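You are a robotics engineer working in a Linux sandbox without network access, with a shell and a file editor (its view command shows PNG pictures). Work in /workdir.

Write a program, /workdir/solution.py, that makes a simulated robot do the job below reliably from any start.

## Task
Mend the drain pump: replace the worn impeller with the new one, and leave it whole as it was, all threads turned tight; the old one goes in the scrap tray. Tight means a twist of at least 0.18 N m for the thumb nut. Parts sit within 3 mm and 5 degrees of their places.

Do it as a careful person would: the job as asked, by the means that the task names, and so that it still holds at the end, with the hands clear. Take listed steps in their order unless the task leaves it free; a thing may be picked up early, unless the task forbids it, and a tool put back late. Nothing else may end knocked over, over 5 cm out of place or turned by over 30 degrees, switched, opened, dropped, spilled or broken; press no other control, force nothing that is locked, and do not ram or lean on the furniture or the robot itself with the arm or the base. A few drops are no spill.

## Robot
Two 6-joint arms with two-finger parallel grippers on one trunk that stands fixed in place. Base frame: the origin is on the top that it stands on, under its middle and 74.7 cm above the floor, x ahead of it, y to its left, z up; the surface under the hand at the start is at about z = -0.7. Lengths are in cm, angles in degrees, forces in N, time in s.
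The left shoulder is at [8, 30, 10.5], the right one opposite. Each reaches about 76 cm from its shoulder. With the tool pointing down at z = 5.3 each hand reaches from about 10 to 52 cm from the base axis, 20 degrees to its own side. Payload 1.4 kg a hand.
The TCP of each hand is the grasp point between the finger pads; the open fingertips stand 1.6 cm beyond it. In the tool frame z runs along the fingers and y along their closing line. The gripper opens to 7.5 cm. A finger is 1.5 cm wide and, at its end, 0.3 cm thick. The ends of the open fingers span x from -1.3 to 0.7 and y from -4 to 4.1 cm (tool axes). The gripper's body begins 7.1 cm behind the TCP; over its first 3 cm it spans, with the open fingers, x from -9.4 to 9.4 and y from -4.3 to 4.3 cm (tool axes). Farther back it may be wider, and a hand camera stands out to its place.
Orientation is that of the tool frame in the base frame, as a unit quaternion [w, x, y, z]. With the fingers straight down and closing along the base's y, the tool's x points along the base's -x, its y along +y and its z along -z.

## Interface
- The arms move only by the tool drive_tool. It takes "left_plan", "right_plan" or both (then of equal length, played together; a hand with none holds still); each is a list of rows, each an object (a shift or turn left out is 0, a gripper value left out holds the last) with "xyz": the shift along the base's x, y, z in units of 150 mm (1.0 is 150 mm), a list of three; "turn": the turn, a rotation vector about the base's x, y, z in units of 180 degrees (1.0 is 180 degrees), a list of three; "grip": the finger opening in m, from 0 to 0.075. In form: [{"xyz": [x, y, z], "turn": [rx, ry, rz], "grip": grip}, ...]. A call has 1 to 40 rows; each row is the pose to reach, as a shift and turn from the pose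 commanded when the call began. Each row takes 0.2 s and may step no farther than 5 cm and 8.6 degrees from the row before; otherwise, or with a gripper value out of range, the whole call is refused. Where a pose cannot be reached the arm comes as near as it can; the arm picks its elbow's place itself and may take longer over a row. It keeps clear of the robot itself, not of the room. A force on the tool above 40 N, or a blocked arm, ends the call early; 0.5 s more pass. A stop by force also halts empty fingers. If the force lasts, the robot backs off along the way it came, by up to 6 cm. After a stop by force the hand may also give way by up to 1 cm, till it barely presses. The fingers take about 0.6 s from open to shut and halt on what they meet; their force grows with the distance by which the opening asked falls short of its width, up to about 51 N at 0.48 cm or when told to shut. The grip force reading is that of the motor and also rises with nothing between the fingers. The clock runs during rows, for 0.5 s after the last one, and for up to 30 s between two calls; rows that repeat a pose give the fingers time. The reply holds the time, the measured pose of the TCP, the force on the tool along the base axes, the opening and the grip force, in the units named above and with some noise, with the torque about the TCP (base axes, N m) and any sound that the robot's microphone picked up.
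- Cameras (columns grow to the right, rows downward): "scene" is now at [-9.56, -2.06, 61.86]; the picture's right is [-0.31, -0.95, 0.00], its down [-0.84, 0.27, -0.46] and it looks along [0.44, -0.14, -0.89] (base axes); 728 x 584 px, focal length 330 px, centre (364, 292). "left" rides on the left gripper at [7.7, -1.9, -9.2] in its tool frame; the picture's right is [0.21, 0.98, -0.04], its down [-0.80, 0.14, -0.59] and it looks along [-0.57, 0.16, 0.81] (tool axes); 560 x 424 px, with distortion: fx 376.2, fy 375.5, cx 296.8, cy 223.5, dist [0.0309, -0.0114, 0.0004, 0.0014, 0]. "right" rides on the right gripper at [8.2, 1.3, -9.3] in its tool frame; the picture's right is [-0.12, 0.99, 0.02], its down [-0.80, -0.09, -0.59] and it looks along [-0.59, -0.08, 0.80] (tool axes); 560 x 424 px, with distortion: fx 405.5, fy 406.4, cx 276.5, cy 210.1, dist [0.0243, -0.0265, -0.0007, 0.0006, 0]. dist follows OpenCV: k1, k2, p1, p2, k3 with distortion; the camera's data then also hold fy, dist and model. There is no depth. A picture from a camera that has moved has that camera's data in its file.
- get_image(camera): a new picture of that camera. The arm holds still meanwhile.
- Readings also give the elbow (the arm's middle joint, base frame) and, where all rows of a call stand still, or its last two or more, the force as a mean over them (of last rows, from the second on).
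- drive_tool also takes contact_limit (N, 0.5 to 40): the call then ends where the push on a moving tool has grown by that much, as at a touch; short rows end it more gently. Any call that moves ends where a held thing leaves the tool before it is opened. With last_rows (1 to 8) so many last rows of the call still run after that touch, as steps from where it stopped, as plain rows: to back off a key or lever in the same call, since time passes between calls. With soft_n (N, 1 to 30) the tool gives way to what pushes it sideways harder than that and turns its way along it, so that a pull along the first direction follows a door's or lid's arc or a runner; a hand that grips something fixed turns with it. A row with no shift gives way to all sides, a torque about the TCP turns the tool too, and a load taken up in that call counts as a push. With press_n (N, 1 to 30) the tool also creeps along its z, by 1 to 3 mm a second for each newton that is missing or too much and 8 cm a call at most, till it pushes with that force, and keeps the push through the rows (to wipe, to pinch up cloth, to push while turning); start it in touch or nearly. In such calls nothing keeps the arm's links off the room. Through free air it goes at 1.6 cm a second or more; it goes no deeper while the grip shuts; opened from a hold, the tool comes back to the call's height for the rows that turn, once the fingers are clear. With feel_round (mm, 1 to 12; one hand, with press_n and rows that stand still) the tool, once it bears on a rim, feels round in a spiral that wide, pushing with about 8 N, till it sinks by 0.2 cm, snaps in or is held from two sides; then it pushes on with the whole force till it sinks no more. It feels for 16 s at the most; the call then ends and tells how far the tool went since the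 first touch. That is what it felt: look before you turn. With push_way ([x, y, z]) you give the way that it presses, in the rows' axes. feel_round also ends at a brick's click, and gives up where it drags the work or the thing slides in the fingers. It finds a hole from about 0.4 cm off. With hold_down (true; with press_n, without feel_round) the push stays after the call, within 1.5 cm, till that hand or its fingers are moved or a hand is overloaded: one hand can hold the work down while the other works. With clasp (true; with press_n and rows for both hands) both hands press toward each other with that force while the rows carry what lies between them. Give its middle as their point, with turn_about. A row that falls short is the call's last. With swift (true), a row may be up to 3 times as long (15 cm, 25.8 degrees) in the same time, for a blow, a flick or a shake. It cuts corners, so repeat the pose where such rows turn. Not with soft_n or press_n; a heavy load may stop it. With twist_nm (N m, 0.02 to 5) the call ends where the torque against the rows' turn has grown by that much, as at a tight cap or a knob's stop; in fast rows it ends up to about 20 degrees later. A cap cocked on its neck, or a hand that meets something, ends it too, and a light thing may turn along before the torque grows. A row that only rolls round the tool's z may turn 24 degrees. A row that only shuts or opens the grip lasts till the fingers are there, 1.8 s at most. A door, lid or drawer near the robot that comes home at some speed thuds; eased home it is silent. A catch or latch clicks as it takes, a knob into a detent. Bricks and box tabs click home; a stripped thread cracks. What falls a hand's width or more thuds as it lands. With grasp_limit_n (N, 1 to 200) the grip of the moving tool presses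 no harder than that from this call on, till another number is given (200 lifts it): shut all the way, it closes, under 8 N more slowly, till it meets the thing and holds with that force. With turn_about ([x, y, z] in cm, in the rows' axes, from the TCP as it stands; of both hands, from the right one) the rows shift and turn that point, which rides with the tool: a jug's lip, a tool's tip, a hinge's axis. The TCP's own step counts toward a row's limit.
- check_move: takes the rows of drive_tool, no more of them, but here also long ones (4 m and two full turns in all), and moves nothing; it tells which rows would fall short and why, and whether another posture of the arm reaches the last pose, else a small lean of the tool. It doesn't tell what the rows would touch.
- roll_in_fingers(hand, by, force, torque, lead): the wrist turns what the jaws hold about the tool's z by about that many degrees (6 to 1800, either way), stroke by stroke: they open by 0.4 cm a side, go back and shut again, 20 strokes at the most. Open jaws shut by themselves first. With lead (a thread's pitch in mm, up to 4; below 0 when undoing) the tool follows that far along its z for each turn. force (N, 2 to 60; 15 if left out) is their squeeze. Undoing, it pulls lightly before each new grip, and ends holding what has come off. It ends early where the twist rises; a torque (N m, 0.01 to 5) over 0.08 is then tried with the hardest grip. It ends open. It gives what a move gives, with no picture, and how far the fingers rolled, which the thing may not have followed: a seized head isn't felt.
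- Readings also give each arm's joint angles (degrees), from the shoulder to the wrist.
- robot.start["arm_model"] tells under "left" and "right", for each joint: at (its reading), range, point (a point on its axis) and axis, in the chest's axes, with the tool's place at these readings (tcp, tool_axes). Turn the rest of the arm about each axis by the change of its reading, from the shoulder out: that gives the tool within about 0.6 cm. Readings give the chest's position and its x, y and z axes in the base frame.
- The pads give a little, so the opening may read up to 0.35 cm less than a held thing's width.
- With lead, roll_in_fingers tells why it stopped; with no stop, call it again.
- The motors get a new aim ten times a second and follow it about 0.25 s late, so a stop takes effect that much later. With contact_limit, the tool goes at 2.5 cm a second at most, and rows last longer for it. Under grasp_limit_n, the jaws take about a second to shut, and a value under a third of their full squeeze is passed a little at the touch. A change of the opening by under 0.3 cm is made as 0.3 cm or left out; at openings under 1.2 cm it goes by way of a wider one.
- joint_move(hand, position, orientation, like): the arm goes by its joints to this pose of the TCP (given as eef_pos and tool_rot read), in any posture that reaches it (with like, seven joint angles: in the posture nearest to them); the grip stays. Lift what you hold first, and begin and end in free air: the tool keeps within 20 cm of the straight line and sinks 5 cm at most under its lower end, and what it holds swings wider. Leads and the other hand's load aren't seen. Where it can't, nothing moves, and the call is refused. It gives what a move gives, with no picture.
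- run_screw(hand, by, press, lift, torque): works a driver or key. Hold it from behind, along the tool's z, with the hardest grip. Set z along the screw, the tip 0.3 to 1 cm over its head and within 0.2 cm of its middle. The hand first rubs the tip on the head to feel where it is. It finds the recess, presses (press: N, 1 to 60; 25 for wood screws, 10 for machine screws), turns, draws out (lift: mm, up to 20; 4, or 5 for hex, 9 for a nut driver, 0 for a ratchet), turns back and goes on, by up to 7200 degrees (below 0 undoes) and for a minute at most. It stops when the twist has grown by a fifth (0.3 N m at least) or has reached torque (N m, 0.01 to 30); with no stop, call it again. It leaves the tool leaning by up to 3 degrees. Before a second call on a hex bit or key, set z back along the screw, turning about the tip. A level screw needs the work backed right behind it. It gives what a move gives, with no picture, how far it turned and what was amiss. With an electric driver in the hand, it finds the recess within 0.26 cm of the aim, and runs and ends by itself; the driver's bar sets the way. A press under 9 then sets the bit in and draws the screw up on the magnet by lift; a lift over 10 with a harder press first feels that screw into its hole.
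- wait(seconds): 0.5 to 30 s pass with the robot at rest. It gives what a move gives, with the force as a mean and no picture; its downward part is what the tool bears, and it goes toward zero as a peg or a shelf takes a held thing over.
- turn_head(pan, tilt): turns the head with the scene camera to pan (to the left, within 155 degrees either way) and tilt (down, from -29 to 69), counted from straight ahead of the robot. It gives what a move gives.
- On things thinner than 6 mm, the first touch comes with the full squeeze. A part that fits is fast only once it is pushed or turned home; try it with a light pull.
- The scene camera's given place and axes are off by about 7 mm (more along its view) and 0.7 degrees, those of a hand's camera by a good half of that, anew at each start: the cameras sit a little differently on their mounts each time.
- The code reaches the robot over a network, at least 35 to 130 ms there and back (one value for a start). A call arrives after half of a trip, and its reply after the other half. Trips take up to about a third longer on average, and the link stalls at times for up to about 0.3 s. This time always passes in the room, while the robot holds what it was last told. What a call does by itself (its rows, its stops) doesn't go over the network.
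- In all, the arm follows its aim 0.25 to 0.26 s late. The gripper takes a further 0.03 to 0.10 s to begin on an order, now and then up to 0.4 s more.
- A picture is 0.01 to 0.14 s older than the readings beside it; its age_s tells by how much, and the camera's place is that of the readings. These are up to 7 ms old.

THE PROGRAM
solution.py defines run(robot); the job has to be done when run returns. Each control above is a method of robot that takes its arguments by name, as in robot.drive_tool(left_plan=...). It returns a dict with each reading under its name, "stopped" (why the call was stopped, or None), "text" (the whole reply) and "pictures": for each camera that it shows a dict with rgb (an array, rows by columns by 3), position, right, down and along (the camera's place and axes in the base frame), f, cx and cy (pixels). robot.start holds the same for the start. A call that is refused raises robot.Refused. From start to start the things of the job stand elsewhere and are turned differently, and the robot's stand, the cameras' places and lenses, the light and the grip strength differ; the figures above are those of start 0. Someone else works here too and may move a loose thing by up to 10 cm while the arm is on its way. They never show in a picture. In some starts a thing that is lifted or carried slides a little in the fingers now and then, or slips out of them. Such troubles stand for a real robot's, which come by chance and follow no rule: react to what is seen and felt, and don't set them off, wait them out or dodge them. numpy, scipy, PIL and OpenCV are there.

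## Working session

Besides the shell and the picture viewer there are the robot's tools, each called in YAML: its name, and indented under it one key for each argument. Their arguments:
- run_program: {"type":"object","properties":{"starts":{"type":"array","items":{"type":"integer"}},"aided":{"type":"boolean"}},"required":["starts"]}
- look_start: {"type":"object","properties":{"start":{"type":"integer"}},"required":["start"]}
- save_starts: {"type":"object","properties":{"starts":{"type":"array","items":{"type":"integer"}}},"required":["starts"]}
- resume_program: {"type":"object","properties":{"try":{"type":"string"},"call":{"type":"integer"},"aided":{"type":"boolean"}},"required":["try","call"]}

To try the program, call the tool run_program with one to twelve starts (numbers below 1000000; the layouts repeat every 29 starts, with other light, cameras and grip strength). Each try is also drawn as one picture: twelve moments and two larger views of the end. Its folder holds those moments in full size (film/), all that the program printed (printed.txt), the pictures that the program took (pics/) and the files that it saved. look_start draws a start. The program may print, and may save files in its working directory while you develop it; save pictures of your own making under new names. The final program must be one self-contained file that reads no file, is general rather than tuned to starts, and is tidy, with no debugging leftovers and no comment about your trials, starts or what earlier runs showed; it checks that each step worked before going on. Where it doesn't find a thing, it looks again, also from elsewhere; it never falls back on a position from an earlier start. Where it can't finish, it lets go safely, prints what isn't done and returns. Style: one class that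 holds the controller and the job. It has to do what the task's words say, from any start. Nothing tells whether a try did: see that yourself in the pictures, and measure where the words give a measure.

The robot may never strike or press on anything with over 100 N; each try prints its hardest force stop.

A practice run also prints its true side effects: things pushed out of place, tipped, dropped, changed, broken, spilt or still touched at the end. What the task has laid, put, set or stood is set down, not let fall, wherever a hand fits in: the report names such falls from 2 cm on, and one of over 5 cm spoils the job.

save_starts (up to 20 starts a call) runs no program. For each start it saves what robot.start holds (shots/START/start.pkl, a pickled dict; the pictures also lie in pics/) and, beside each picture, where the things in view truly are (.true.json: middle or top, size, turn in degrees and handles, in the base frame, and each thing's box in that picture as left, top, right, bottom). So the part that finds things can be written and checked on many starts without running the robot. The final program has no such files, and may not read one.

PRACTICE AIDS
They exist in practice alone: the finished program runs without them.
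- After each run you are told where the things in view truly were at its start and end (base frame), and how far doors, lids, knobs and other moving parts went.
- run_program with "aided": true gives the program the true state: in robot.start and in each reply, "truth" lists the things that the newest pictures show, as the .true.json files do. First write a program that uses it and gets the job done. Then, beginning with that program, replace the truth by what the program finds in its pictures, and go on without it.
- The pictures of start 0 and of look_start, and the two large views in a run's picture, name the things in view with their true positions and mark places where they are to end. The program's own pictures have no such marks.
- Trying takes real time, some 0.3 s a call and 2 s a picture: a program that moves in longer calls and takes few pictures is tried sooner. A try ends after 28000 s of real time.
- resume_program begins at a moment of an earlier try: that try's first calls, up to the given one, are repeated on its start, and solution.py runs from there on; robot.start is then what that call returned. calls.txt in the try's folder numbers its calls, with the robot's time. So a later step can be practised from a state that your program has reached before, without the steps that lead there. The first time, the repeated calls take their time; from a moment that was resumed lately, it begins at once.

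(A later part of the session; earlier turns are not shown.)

```bash
cd /workdir && wc -l src/*.py dev/*.py && cat src/a_geo.py
```

```text
   320 src/a_geo.py
   201 src/b_vis.py
   865 src/c_job.py
    47 dev/base.py
    21 dev/e1.py
    15 dev/e2.py
    16 dev/e3.py
    59 dev/e4.py
    29 dev/e5.py
    29 dev/e6.py
    33 dev/e7.py
    17 dev/ed.py
   136 dev/eng.py
    39 dev/hooks.py
    40 dev/kin.py
    40 dev/lib.py
    60 dev/plan.py
    14 dev/sheet.py
    20 dev/vis.py
  2001 total
"""Mend the drain pump: take it apart, scrap the worn impeller, build it up with the new one.

Lengths are in cm, angles in radians, and poses are 4 x 4 matrices in the base frame.
The head camera gives the rough lie of things. The hand camera is calibrated on the
outline of the fingers and the arm on the pump; every part is then placed by fitting
the edges of a simple model of it to the hand camera's pictures.
"""
from itertools import combinations, product
from types import SimpleNamespace as Record

import cv2
import numpy as np
from numpy.linalg import inv, norm
from scipy.optimize import least_squares
from scipy.spatial.transform import Rotation

DEG = np.pi / 180
X, Y, Z = np.eye(3)
SAME = np.eye(4)
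DOWN = np.diag([-1.0, 1, -1, 1])


# ---------------------------------------------------------------- poses

def shift(vector):
    """Translation; like the other pose helpers it also takes a stack of arguments."""
    pose = np.tile(SAME, np.shape(vector)[:-1] + (1, 1))
    pose[..., :3, 3] = vector
    return pose


def turn(vector, about=(0, 0, 0)):
    """Rotation by a rotation vector about a point."""
    pose = shift(np.zeros(np.shape(vector)))
    matrix = Rotation.from_rotvec(np.array(vector, float).reshape(-1, 3)).as_matrix()
    pose[..., :3, :3] = matrix.reshape(pose[..., :3, :3].shape)
    return shift(about) @ pose @ shift(-np.array(about))


def spin(axis, angle):
    return turn(np.multiply.outer(angle, axis))


def up(height):
    return shift(np.multiply.outer(height, Z))


def place(pose):
    return pose[..., :3, 3]


def rotation(pose):
    return Rotation.from_matrix(pose[..., :3, :3]).as_rotvec()


def carry(pose, points):
    return np.asarray(points) @ np.swapaxes(pose[..., :3, :3], -1, -2) + pose[..., None, :3, 3]


def carry_edges(pose, edges):
    return np.c_[carry(pose, edges[:, :3]), edges[:, 3:] @ pose[:3, :3].T]


def tilt(pose):
    """Angle between the z axis of a pose and the vertical."""
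    return np.arccos(np.clip(pose[..., 2, 2], -1, 1))


def heading(pose):
    return np.arctan2(pose[..., 1, 0], pose[..., 0, 0])


def line(start, end, step):
    """Poses from start (left out) to end, at most step apart."""
    way, twist = place(end) - place(start), rotation(end @ inv(start))
    count = int(max(norm(way) / step, norm(twist) / (6 * DEG))) + 1
    share = np.arange(1, count + 1)[:, None] / count
    return shift(share * way) @ turn(share * twist, place(start)) @ start


# ---------------------------------------------------------------- the robot's build

BASES = {"left": (6, 30, 0), "right": (6, -30, 0)}
JOINT_AXES = (Z, Y, Y, Y, X, Z)
LINKS = np.array([(2, 0, 10.5), (0, 0, 26.4), (24.5, 0, 6), (0, 0, -7.4), (0, 0, 0),
                  (-4.4, 0, -16.63)])
JOINT_RANGES = np.array([(-145, -88, -88, -178, -88, -118), (145, 118, 85, -2, 88, 118)]) * DEG
# What the readings miss, as (usual value, spread): joint angles, shift and turn of the arm's base.
ARM_ERRORS = np.array([(0, 0.5), (1.1, 0.5), (0.4, 0.5), (0, 1.8), (0, 1.8), (0, 2), (0, 0.7), (0, 0.2),
                       (0, 0.15), (0, 0.2), (-1.3, 0.4)]).T * np.repeat((DEG, 1, DEG), (6, 3, 2))
FINGERTIP = 1.5
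# The outline of a finger as its camera sees it: tool frame, y counted from the pad.
FINGER = np.array([(0.51, 2.34, -4.95), (0.52, 0.77, -1.21), (0.51, 0.29, 1.5), (0.51, 0.01, 1.5),
                   (-0.65, 0.01, 1.5), (-2.4, 0.04, -0.5), (-3.98, 0.16, -2.2), (-5.61, 0.27, -4)])


def link_poses(side, joints):
    """Poses at the shoulder, the elbow, the three wrist joints and the TCP."""
    poses = [shift(BASES[side])]
    for index, (axis, link) in enumerate(zip(JOINT_AXES, LINKS)):
        poses.append(poses[-1] @ spin(axis, joints[..., index]) @ shift(link))
    return poses[1:-1] + [poses[-1] @ DOWN]


def tool_pose(side, joints):
    return link_poses(side, joints)[-1]


def base_error(errors):
    return shift(errors[6:9]) @ turn((*errors[9:11], 0))


def joint_angles(side, pose):
    """Inverse kinematics; NaN where the pose is out of reach."""
    wrist = shift(-np.array(BASES[side])) @ pose @ DOWN @ shift(-LINKS[5])
    swing = np.arctan2(wrist[..., 1, 3], wrist[..., 0, 3])
    wrist = spin(Z, -swing) @ wrist
    pitch = np.arctan2(wrist[..., 0, 2], wrist[..., 2, 2])
    out = wrist[..., 0, 3] - LINKS[3, 2] * np.sin(pitch) - LINKS[0, 0]
    high = wrist[..., 2, 3] - LINKS[3, 2] * np.cos(pitch) - LINKS[0, 2]
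    upper, fore = norm(LINKS[1]), norm(LINKS[2])
    with np.errstate(invalid="ignore"):
        bend = np.arccos((out ** 2 + high ** 2 - upper ** 2 - fore ** 2) / (2 * upper * fore))
    shoulder = np.arctan2(out, high) - np.arctan2(fore * np.sin(bend), upper + fore * np.cos(bend))
    elbow = bend - np.arctan2(LINKS[2, 0], LINKS[2, 2])
    return np.stack([swing, shoulder, elbow, pitch - shoulder - elbow,
                     -np.arcsin(np.clip(wrist[..., 1, 2], -1, 1)),
                     np.arctan2(wrist[..., 1, 0], wrist[..., 1, 1])], -1)


def joint_path(side, stops):
    """Joint angles through the stops, half a row's step apart, with a rest at each stop."""
    path = [stops[:1]]
    for start, end in zip(stops, stops[1:]):
        poses = tool_pose(side, np.linspace(start, end, 9))
        longest = max(norm(np.diff(place(poses), axis=0), axis=1).max() / 1.9,
                      norm(rotation(poses[1:] @ inv(poses[:-1])), axis=1).max() / (3.9 * DEG))
        if longest > 1e-3:
            path += [np.linspace(start, end, int(8 * longest) + 2)[1:], [end]]
    return np.vstack(path)


def hand_balls(gap):
    """Balls (x, y, z, radius) in the tool frame that fill fingers, wrist and camera."""
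    balls = [(8.8, 1.2, -10.3, 2.6), (8.8, -1.2, -10.3, 2.6), (4, 0, -12, 2),
             (-4.4, 0, -12, 4.2), (-4.4, 0, -16.6, 4.5)]
    balls += [(x, y, -8.4, 2) for x in (-7.8, -4.4, -1) for y in (-2.6, 2.6)]
    for height, sign in product((0.15, 0.8, 1.6, 2.7, 4, 5.5, 7), (1, -1)):
        radius = np.interp(height, (0, 2.7, 6.5), (0.15, 0.39, 1.2))
        far = np.interp(height, (0, 5.5, 7), (-0.65, -5.6, -9))
        balls += [(x, sign * (gap / 2 + radius), FINGERTIP - height, radius)
                  for x in np.linspace(far + radius, 0.51 - radius, 3)]
    return np.array(balls)


def carry_balls(pose, balls):
    centres = carry(pose, balls[:, :3])
    return np.concatenate([centres, np.broadcast_to(balls[:, 3:], centres[..., :1].shape)], -1)


def arm_balls(poses):
    """Balls that fill the upper arm (the first six) and the forearm."""
    upper = np.array([(0, 0, 0, 4.2)] + [(0, 0, z, 3) for z in (4, 7, 10, 14, 18)])
    fore = np.array([(0, 0, 0, 5.5), (5, 0, 5, 5), (11, 0, 6, 3.8), (17, 0, 6, 3.8),
                     (24.5, 0, 6, 4.8), (26, 0, 1, 4.8)])
    return np.concatenate([carry_balls(poses[1] @ shift(-LINKS[1]), upper),
                           carry_balls(poses[2] @ shift(-LINKS[2]), fore)], -2)


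# ---------------------------------------------------------------- the things' build

def box(xs, ys, zs, edges="top bottom side", pose=SAME):
    """A block; edges names those of its edges that show in a picture."""
    low, high = np.sort([xs, ys, zs]).T
    return Record(round=False, pose=pose @ shift((low + high) / 2), edges=edges,
                  half=(high - low) / 2)


def drum(radius, zs, x=0, y=0, edges="top bottom side", pose=SAME):
    return Record(round=True, pose=pose @ shift((x, y, sum(zs) / 2)), edges=edges,
                  half=np.array([radius, radius, (zs[1] - zs[0]) / 2]))


def circle(radius, z, x=0, y=0):
    return drum(radius, (z, z), x, y, "top")


# The pump's frame: origin on the shaft at the top of the plate, x along the clamp bar,
# the outlet toward -y. A part's frame lies in the middle of its foot.
STUD = 5.127
PLATE = 1.8
TRAY_FLOOR = 0.4
SIGNS = (1, -1)
IMPELLER = [drum(2.17, (0, 0.23)), drum(0.79, (0.23, 2.37), edges="top"), circle(0.34, 2.37),
            box((-2.1, 2.1), (-0.12, 0.12), (0.2, 1.5), ""),
            box((-0.12, 0.12), (-2.1, 2.1), (0.2, 1.5), "")]
SHAPES = {
    "pump": [box((-7.82, 7.82), (-7.22, 7.22), (-PLATE, 0), "top"),
             box((-3.05, 3.05), (-2.33, 2.71), (0, 2.56)),
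             box((-2.64, 2.64), (2, 5.53), (0, 2.72), "top"),
             drum(3.72, (3.3, 3.93), edges="top"), drum(3.08, (3.9, 4.38), edges="top"),
             drum(0.29, (4.3, 7.23), edges="top side"),
             box((0.43, 3.11), (-5.69, -4.93), (0, 4.38)),
             *(box((x, x + 0.31), (-5.69, -4.93), (4.3, 5.84)) for x in (0.43, 2.8)),
             *(circle(0.39, 0.05, a * 6.95, b * 6.35) for a in SIGNS for b in SIGNS),
             *(box((a * 3.3, a * 6.01), (-1, 1), (3.3, 3.7), "top") for a in SIGNS),
             *(drum(0.57, (3.7, 7), a * STUD, edges="side") for a in SIGNS),
             *(drum(0.27, (7, 9.21), a * STUD, edges="top side") for a in SIGNS)],
    "thumb nut": [drum(1.21, (0.56, 1.81)), drum(0.7, (0, 0.6), edges=""), circle(0.32, 1.81)],
    "clamp bar": [box((-6.5, 6.5), (-2.02, 2.02), (0, 0.49)), circle(1.56, 0.49),
                  *(circle(0.36, 0.49, a * STUD) for a in SIGNS),
                  *(box((-3.15, 3.15), (a * 1.82, a * 2.03), (0.4, 1.27), "top") for a in SIGNS)],
    "housing": [drum(3.41, (0, 3.07)), drum(1.49, (3, 6.07), edges="top side"), circle(1.07, 6.07),
                drum(1, (1, 6.5), 1.78, 1.47, "top side", spin(X, 90 * DEG))],
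    "shaft clip": [drum(0.75, (0, 1.35))],
    "worn impeller": IMPELLER,
    "new impeller": IMPELLER,
    "scrap tray": [box((-6.5, 6.5), (-5, 5), (0, TRAY_FLOOR), ""),
                   *(box((-6.5, 6.5), (a * 4.7, a * 5), (0, 3), "top") for a in SIGNS),
                   *(box((a * 6.2, a * 6.5), (-5, 5), (0, 3), "top") for a in SIGNS)],
    "leaflet": [box((-21, 21), (0, 0.2), (0, 30.6), pose=spin(X, -30 * DEG)),
                box((-21, 21), (-0.7, 18.6), (0, 0.5), "")],
    "trunk": [drum(6, (-1, 2)), drum(4.6, (0, 5)), drum(2.4, (0, 36), pose=spin(Y, -15 * DEG)),
              *(drum(4.2, (0, 9), 6, a * 30) for a in SIGNS)],
    "foot plates": [box((1.6, 10.4), (a * 18.9, a * 41.1), (-1, 0), "top") for a in SIGNS],
}
TABLE = box((-200, 200), (-200, 200), (-50, 0), "")


def sized(name, scale=1.0):
    """The solids of a thing at its size."""
    return [Record(round=solid.round, half=solid.half * scale, edges=solid.edges,
                   pose=shift(place(solid.pose) * (scale - 1)) @ solid.pose)
            for solid in SHAPES[name]]


def lumps(balls):
    """A thing made of a drum round each ball."""
    return Record(solids=[drum(radius, (z - radius, z + radius), x, y) for x, y, z, radius in balls],
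                  pose=SAME, margin=0)


def corners(solid):
    """Points whose hull is the solid, in its thing's frame."""
    angles = np.arange(12) * 30 * DEG
    rim = np.c_[np.cos(angles), np.sin(angles)] if solid.round else list(product(SIGNS, SIGNS))
    return carry(solid.pose, np.array([(x, y, z) for x, y in rim for z in SIGNS]) * solid.half)


def clearance(balls, things):
    """The least distance of each set of balls from the things; below 0 where they overlap."""
    least = np.full(balls.shape[:-2], np.inf)
    centres = balls[..., :3].reshape(-1, 3)
    for thing in things:
        for solid in thing.solids:
            x, y, z = np.abs(carry(inv(thing.pose @ solid.pose), centres)).T
            if solid.round:
                beyond = np.array([np.hypot(x, y) - solid.half[0], z - solid.half[2]])
            else:
                beyond = np.array([x, y, z]) - solid.half[:, None]
            distance = norm(np.maximum(beyond, 0), axis=0) + np.minimum(beyond.max(0), 0)
            distance = distance.reshape(balls.shape[:-1]) - balls[..., 3] - thing.margin
            least = np.minimum(least, distance.min(-1))
    return least


def hidden(points, eye, things):
    """Which points lie behind one of the things, seen from eye."""
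    behind = np.zeros(len(points), bool)
    for thing in things:
        for solid in thing.solids:
            half = solid.half - 0.03
            if half[2] < 0:
                continue
            frame = inv(thing.pose @ solid.pose)
            start = carry(frame, points)
            way = carry(frame, [eye]) - start + 1e-9
            near, far = np.sort([(-half - start) / way, (half - start) / way], axis=0)
            if solid.round:
                a, b = (way[:, :2] ** 2).sum(1), (start * way)[:, :2].sum(1)
                c = (start[:, :2] ** 2).sum(1) - half[0] ** 2
                root = np.sqrt(np.maximum(b * b - a * c, 0))
                near[:, :2], far[:, :2] = ((-b - root) / a)[:, None], ((root - b) / a)[:, None]
            behind |= np.maximum(near.max(1), 0) < np.minimum(far.min(1), 1)
    return behind


def edge_points(solid, eye, step):
    """Rows (point, direction) along a solid's edges as seen from eye, in its own frame."""
    a, b, c = solid.half
    levels = [z for name, z in (("top", c), ("bottom", -c)) if name in solid.edges]
    rows, straight = [np.zeros((0, 6))], []
    if solid.round:
        angle = np.linspace(0, 2 * np.pi, max(8, int(6.3 * a / step)), endpoint=False)
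        cos, sin, flat = np.cos(angle), np.sin(angle), 0 * angle
        rows += [np.c_[a * cos, a * sin, flat + z, -sin, cos, flat] for z in levels]
        graze = np.arctan2(eye[1], eye[0]) + np.arccos(a / max(a, norm(eye[:2]))) * np.array(SIGNS)
        posts = list(zip(a * np.cos(graze), a * np.sin(graze)))
    else:
        posts = [(a, b), (-a, b), (-a, -b), (a, -b)]
        straight += [((*posts[k - 1], z), (*posts[k], z)) for k in range(4) for z in levels]
    if "side" in solid.edges:
        straight += [((*post, -c), (*post, c)) for post in posts]
    return np.vstack(rows + [along(*ends, step) for ends in straight])


def part_balls(part):
    """Small balls along the edges of a part, in its own frame."""
    points = np.vstack([carry(solid.pose, edge_points(solid, X, 1.2)[:, :3]) for solid in part.solids])
    return np.c_[points, np.full(len(points), 0.05)]


def along(start, end, step):
    """Rows (point, direction) on a straight edge."""
    way = np.subtract(end, start)
    count = max(1, int(norm(way) / step))
    share = (np.arange(count)[:, None] + 0.7) / (count + 0.4)
    return np.c_[start + share * way, np.tile(way / norm(way), (count, 1))]
```

```bash
cd /workdir && cat src/b_vis.py
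```

```text
# ---------------------------------------------------------------- pictures

def camera_pose(picture):
    left, _, right = np.linalg.svd(np.c_[picture["right"], picture["down"], picture["along"]])
    pose = shift(picture["position"])
    pose[:3, :3] = left @ right
    return pose


def make_view(picture, pose):
    """A picture with its camera; mask marks the pixels that the robot covers."""
    image = cv2.GaussianBlur(np.asarray(picture["rgb"], np.float32), (0, 0), 0.6)
    return Record(image=image, pose=pose, mask=np.zeros(image.shape[:2], np.uint8),
                  focal=np.array([picture["f"], picture.get("fy", picture["f"])], float),
                  centre=np.array([picture["cx"], picture["cy"]], float),
                  lens=np.array(picture.get("dist", np.zeros(5)), float))


def project(view, points):
    local = carry(inv(view.pose), points)
    x, y = np.clip(np.moveaxis(local[..., :2] / np.maximum(local[..., 2:], 0.1), -1, 0), -20, 20)
    k1, k2, p1, p2, _ = view.lens
    square = np.minimum(x * x + y * y, 1.5)
    gain = 1 + k1 * square + k2 * square ** 2 + 2 * (p1 * y + p2 * x)
    return np.stack([x * gain + p2 * square, y * gain + p1 * square], -1) * view.focal + view.centre


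def unproject(view, pixel, height):
    """The point at this height that a pixel shows."""
    flat = np.array([[(pixel - view.centre) / view.focal]], float)
    ray = view.pose[:3, :3] @ np.r_[cv2.undistortPoints(flat, np.eye(3), view.lens).ravel(), 1]
    return place(view.pose) + ray * (height - view.pose[2, 3]) / min(ray[2], -0.05)


def pixels_per_cm(view, point):
    return view.focal[0] / max(carry(inv(view.pose), [point])[0, 2], 1)


def lookup(layer, pixels, outside=0):
    """The values of a picture-sized layer at the pixels."""
    column, row = np.moveaxis(np.rint(pixels).astype(int), -1, 0)
    inside = (column > 2) & (row > 2) & (column < layer.shape[1] - 3) & (row < layer.shape[0] - 3)
    return np.where(inside, layer[row * inside, column * inside], outside)


def fill_hull(layer, pixels):
    cv2.fillConvexPoly(layer, cv2.convexHull(np.rint(pixels * 8).astype(np.int32)), 1, shift=3)


def grown(layer, pixels):
    return cv2.dilate(layer.astype(np.uint8), np.ones((2 * int(pixels) + 1,) * 2, np.uint8))


def silhouette(view, things):
    layer = np.zeros_like(view.mask)
    for thing in things:
        for solid in thing.solids:
            points = carry(thing.pose, corners(solid))
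            depth = carry(inv(view.pose), points)[:, 2:] - 1
            ahead = depth[:, 0] > 0
            share = depth[ahead, None] / (depth[ahead, None] - depth[~ahead])
            cut = points[ahead, None] + share * (points[~ahead] - points[ahead, None])
            if ahead.any():
                fill_hull(layer, project(view, np.vstack([points[ahead], *cut])))
    return layer


def visible_edges(view, things, others=()):
    """Rows (point, direction) along those edges of the things that the view shows."""
    eye, rows = place(view.pose), []
    step = (6 if len(things) > 1 else 3.5) / pixels_per_cm(view, place(things[0].pose))
    for thing in things:
        for solid in thing.solids:
            frame = thing.pose @ solid.pose
            rows.append(carry_edges(frame, edge_points(solid, carry(inv(frame), [eye])[0], step)))
    rows = np.vstack(rows)
    rows = rows[lookup(view.mask, project(view, rows[:, :3]), 1) == 0]
    return rows[~hidden(rows[:, :3], eye, [*things, *others])]


def nearest_edges(image, pixels, normals, reach, dark_inside):
    """How far along each normal the picture has an edge, and a weight for its strength."""
    steps = np.arange(-int(4 * reach) - 2, int(4 * reach) + 3) / 2
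    lines = pixels[:, None] + steps[:, None] * normals[:, None]
    across = (normals[:, ::-1] * (1, -1))[:, None]
    profile = np.mean([cv2.remap(image, np.float32(lines + k * across), None, cv2.INTER_LINEAR,
                                 borderMode=cv2.BORDER_REPLICATE) for k in (-1.2, 0, 1.2)], axis=0)
    change = profile[:, 2:] - profile[:, :-2]
    slope = norm(change, axis=2)
    before, here, after, steps = slope[:, :-2], slope[:, 1:-1], slope[:, 2:], steps[2:-2]
    peak = (here >= after) & (here > before) & (here > 4)
    if dark_inside:
        behind = np.pad(profile.max(2), ((0, 0), (3, 0)), "edge")[:, :len(steps)]
        peak &= (change.sum(2)[:, 1:-1] > 0) & (behind < 70)
    best = (peak * np.sqrt(here) * np.exp(-0.5 * (steps / reach) ** 2)).argmax(1)
    before, here, after, peak = (v[np.arange(len(best)), best] for v in (before, here, after, peak))
    between = 0.25 * (before - after) / np.minimum(before - 2 * here + after, -1e-6)
    return peak * (steps[best] + between), peak * np.minimum(here / 15, 1)


def align(view, edges, frame, spread, reach, guess=np.zeros(6), dark_inside=False):
    """The motion that lays model edges on the picture's edges, and the share that match.

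    spread is the size to be expected of the shift along and the turn about frame's axes;
    reach is how many pixels off the edges may lie at first.
    """
    if len(edges) < 12:
        return SAME, 0.0
    local = Record(**{**vars(view), "pose": inv(frame) @ view.pose})
    state, stiffness = np.array(guess, float), np.diag(1 / np.square(spread))
    for width in [*np.geomspace(reach, 1.5, 2 + int(2.2 * np.log(reach / 1.5))), 1.5]:
        motion = shift(state[:3]) @ turn(state[3:])
        points = carry(motion, edges[:, :3])
        pixels = project(local, points)
        flow = np.stack([project(local, points + 0.01 * axis) - pixels for axis in (X, Y, Z)], 1)
        tangents = np.einsum("nk,nkp->np", edges[:, 3:] @ motion[:3, :3].T, flow)
        normals = tangents[:, ::-1] * (-1, 1) / (norm(tangents, axis=1)[:, None] + 1e-12)
        offset, weight = nearest_edges(view.image, pixels, normals, width, dark_inside)
        pull = np.einsum("nkp,np->nk", flow, normals) / 0.01
        slopes = np.c_[pull, np.cross(points - state[:3], pull)]
        change = np.zeros(6)
        for tolerance in np.array([0.8, 0.8, 0.4, 0.4, 0.4]) * width:
            trust = slopes.T * weight / (1 + ((slopes @ change - offset) / tolerance) ** 2)
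            trust /= width ** 2
            change = np.linalg.solve(trust @ slopes + stiffness, trust @ offset - stiffness @ state)
        state += change
    match = np.mean(weight * np.exp(-0.5 * (slopes @ change - offset) ** 2))
    return frame @ shift(state[:3]) @ turn(state[3:]) @ inv(frame), match


def finger_edges(gap):
    """Rows (point, direction) along the outline of both fingers, in the tool frame."""
    rows = np.vstack([along(a, b, 0.3 if norm(a - b) > 1 else 0.13)
                      for a, b in zip(FINGER, FINGER[1:])]) + (0, gap / 2, 0, 0, 0, 0)
    return np.vstack([rows, rows * (1, -1, 1, -1, 1, -1)])


def colours(view, wood):
    """Layers that mark each colour, judged against the log colour of the wooden top."""
    red, green, blue = np.moveaxis(np.log(view.image + 8) - wood, -1, 0)
    cool, light = blue - red, (red + green) / 2
    halfway = max(0.11, 0.45 * (wood[0] - wood[2]))
    grey = (cool > halfway) & (view.image[..., 2] < 1.5 * view.image[..., 0])
    return {"blue": (cool > 0.8) & (view.image[..., 2] > 1.5 * view.image[..., 0] + 12),
            "red": green - red < -0.6,
            "yellow": (blue - green < -0.45) & (light > -0.9),
            "white": grey & (blue > 0),
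            "grey": grey & (light > -1.5),
            "brown": (light < -0.45) & (green - red < -0.08) & (green - red > -0.6) & (cool < 0.05),
            "wood": (abs(cool) < halfway) & (abs(green - red) < 0.1) & (abs(light) < 0.5)}


def patches(layer):
    """The connected patches of a layer, as (area, centre, layer of the patch)."""
    closed = cv2.morphologyEx(layer.astype(np.uint8), cv2.MORPH_CLOSE, np.ones((3, 3), np.uint8))
    count, labels, stats, centres = cv2.connectedComponentsWithStats(closed)
    for label in sorted(range(1, count), key=lambda k: -stats[k, cv2.CC_STAT_AREA])[:40]:
        yield stats[label, cv2.CC_STAT_AREA], centres[label], labels == label


def find_leaflet(view, height):
    """Pose and size at which the leaflet's border parts paper best from what is behind it."""
    paper = cv2.morphologyEx(np.log(view.image[..., 2] + 8), cv2.MORPH_CLOSE, np.ones((7, 7)))
    paper = np.where(view.mask, np.nan, cv2.GaussianBlur(paper, (0, 0), 1))
    sheet = SHAPES["leaflet"][0]
    rim = np.array([point for k in np.linspace(-0.85, 0.85, 6) for sign in SIGNS
                    for point in ((k, 0, sign), (sign, 0, k))])

    def contrast(states, width):
        poses = shift(np.c_[states[:, :2], 0 * states[:, 0] + height]) @ spin(Z, states[:, 2])
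        poses[:, :3, :3] *= states[:, 3, None, None]
        inner, outer = (lookup(paper, project(view, carry(poses @ sheet.pose, points)), np.nan)
                        for points in (rim * sheet.half + k * np.trunc(rim) for k in (-width, width)))
        return np.nan_to_num(np.clip((inner - outer) / 0.25, -1, 1), nan=0.3).mean(1)

    states = np.array(list(product(range(20, 56, 2), range(-50, 51, 3),
                                   np.arange(-165, -14, 6) * DEG, [1.0])))
    random = np.random.default_rng(0)
    for width in (3, 2.2, 1.6, 1.2, 0.9, 0.7, 0.5, 0.4):
        best = states[np.argsort(-contrast(states, width))[:30]]
        states = np.repeat(best, 60, 0) + random.normal(size=(1800, 4)) * width * (0.4, 0.4, 0.02, 0.015)
    x, y, yaw, scale = np.median(best, axis=0)
    return shift((x, y, height)) @ spin(Z, yaw), scale


def find_rim(view, frame):
    """The extent of the bench along frame's x and y: the strongest straight edges round it."""
    grid = np.stack(np.meshgrid(np.arange(-90, 91), np.arange(-90, 91), 0), -1)[:, :, 0]
    pixels = project(view, carry(frame, grid))
    tones = np.where(view.mask[..., None], np.nan, np.log(view.image + 8))
    plan = np.stack([lookup(tones[..., channel], pixels, np.nan) for channel in range(3)], -1)

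    def edge(lines, span, stretch):
        rows, lines = np.arange(*span) + 90, lines[:, stretch[0] + 90:stretch[1] + 90]
        change = np.nan_to_num(np.clip(lines[rows + 1] - lines[rows - 1], -0.2, 0.2))
        return rows[norm(change.mean(1), axis=1).argmax()] - 90

    ys = [edge(plan, span, (-55, 55)) for span in ((-40, -10), (36, 60))]
    return [edge(plan.swapaxes(0, 1), span, ys) for span in ((-88, -56), (56, 88))], ys
```

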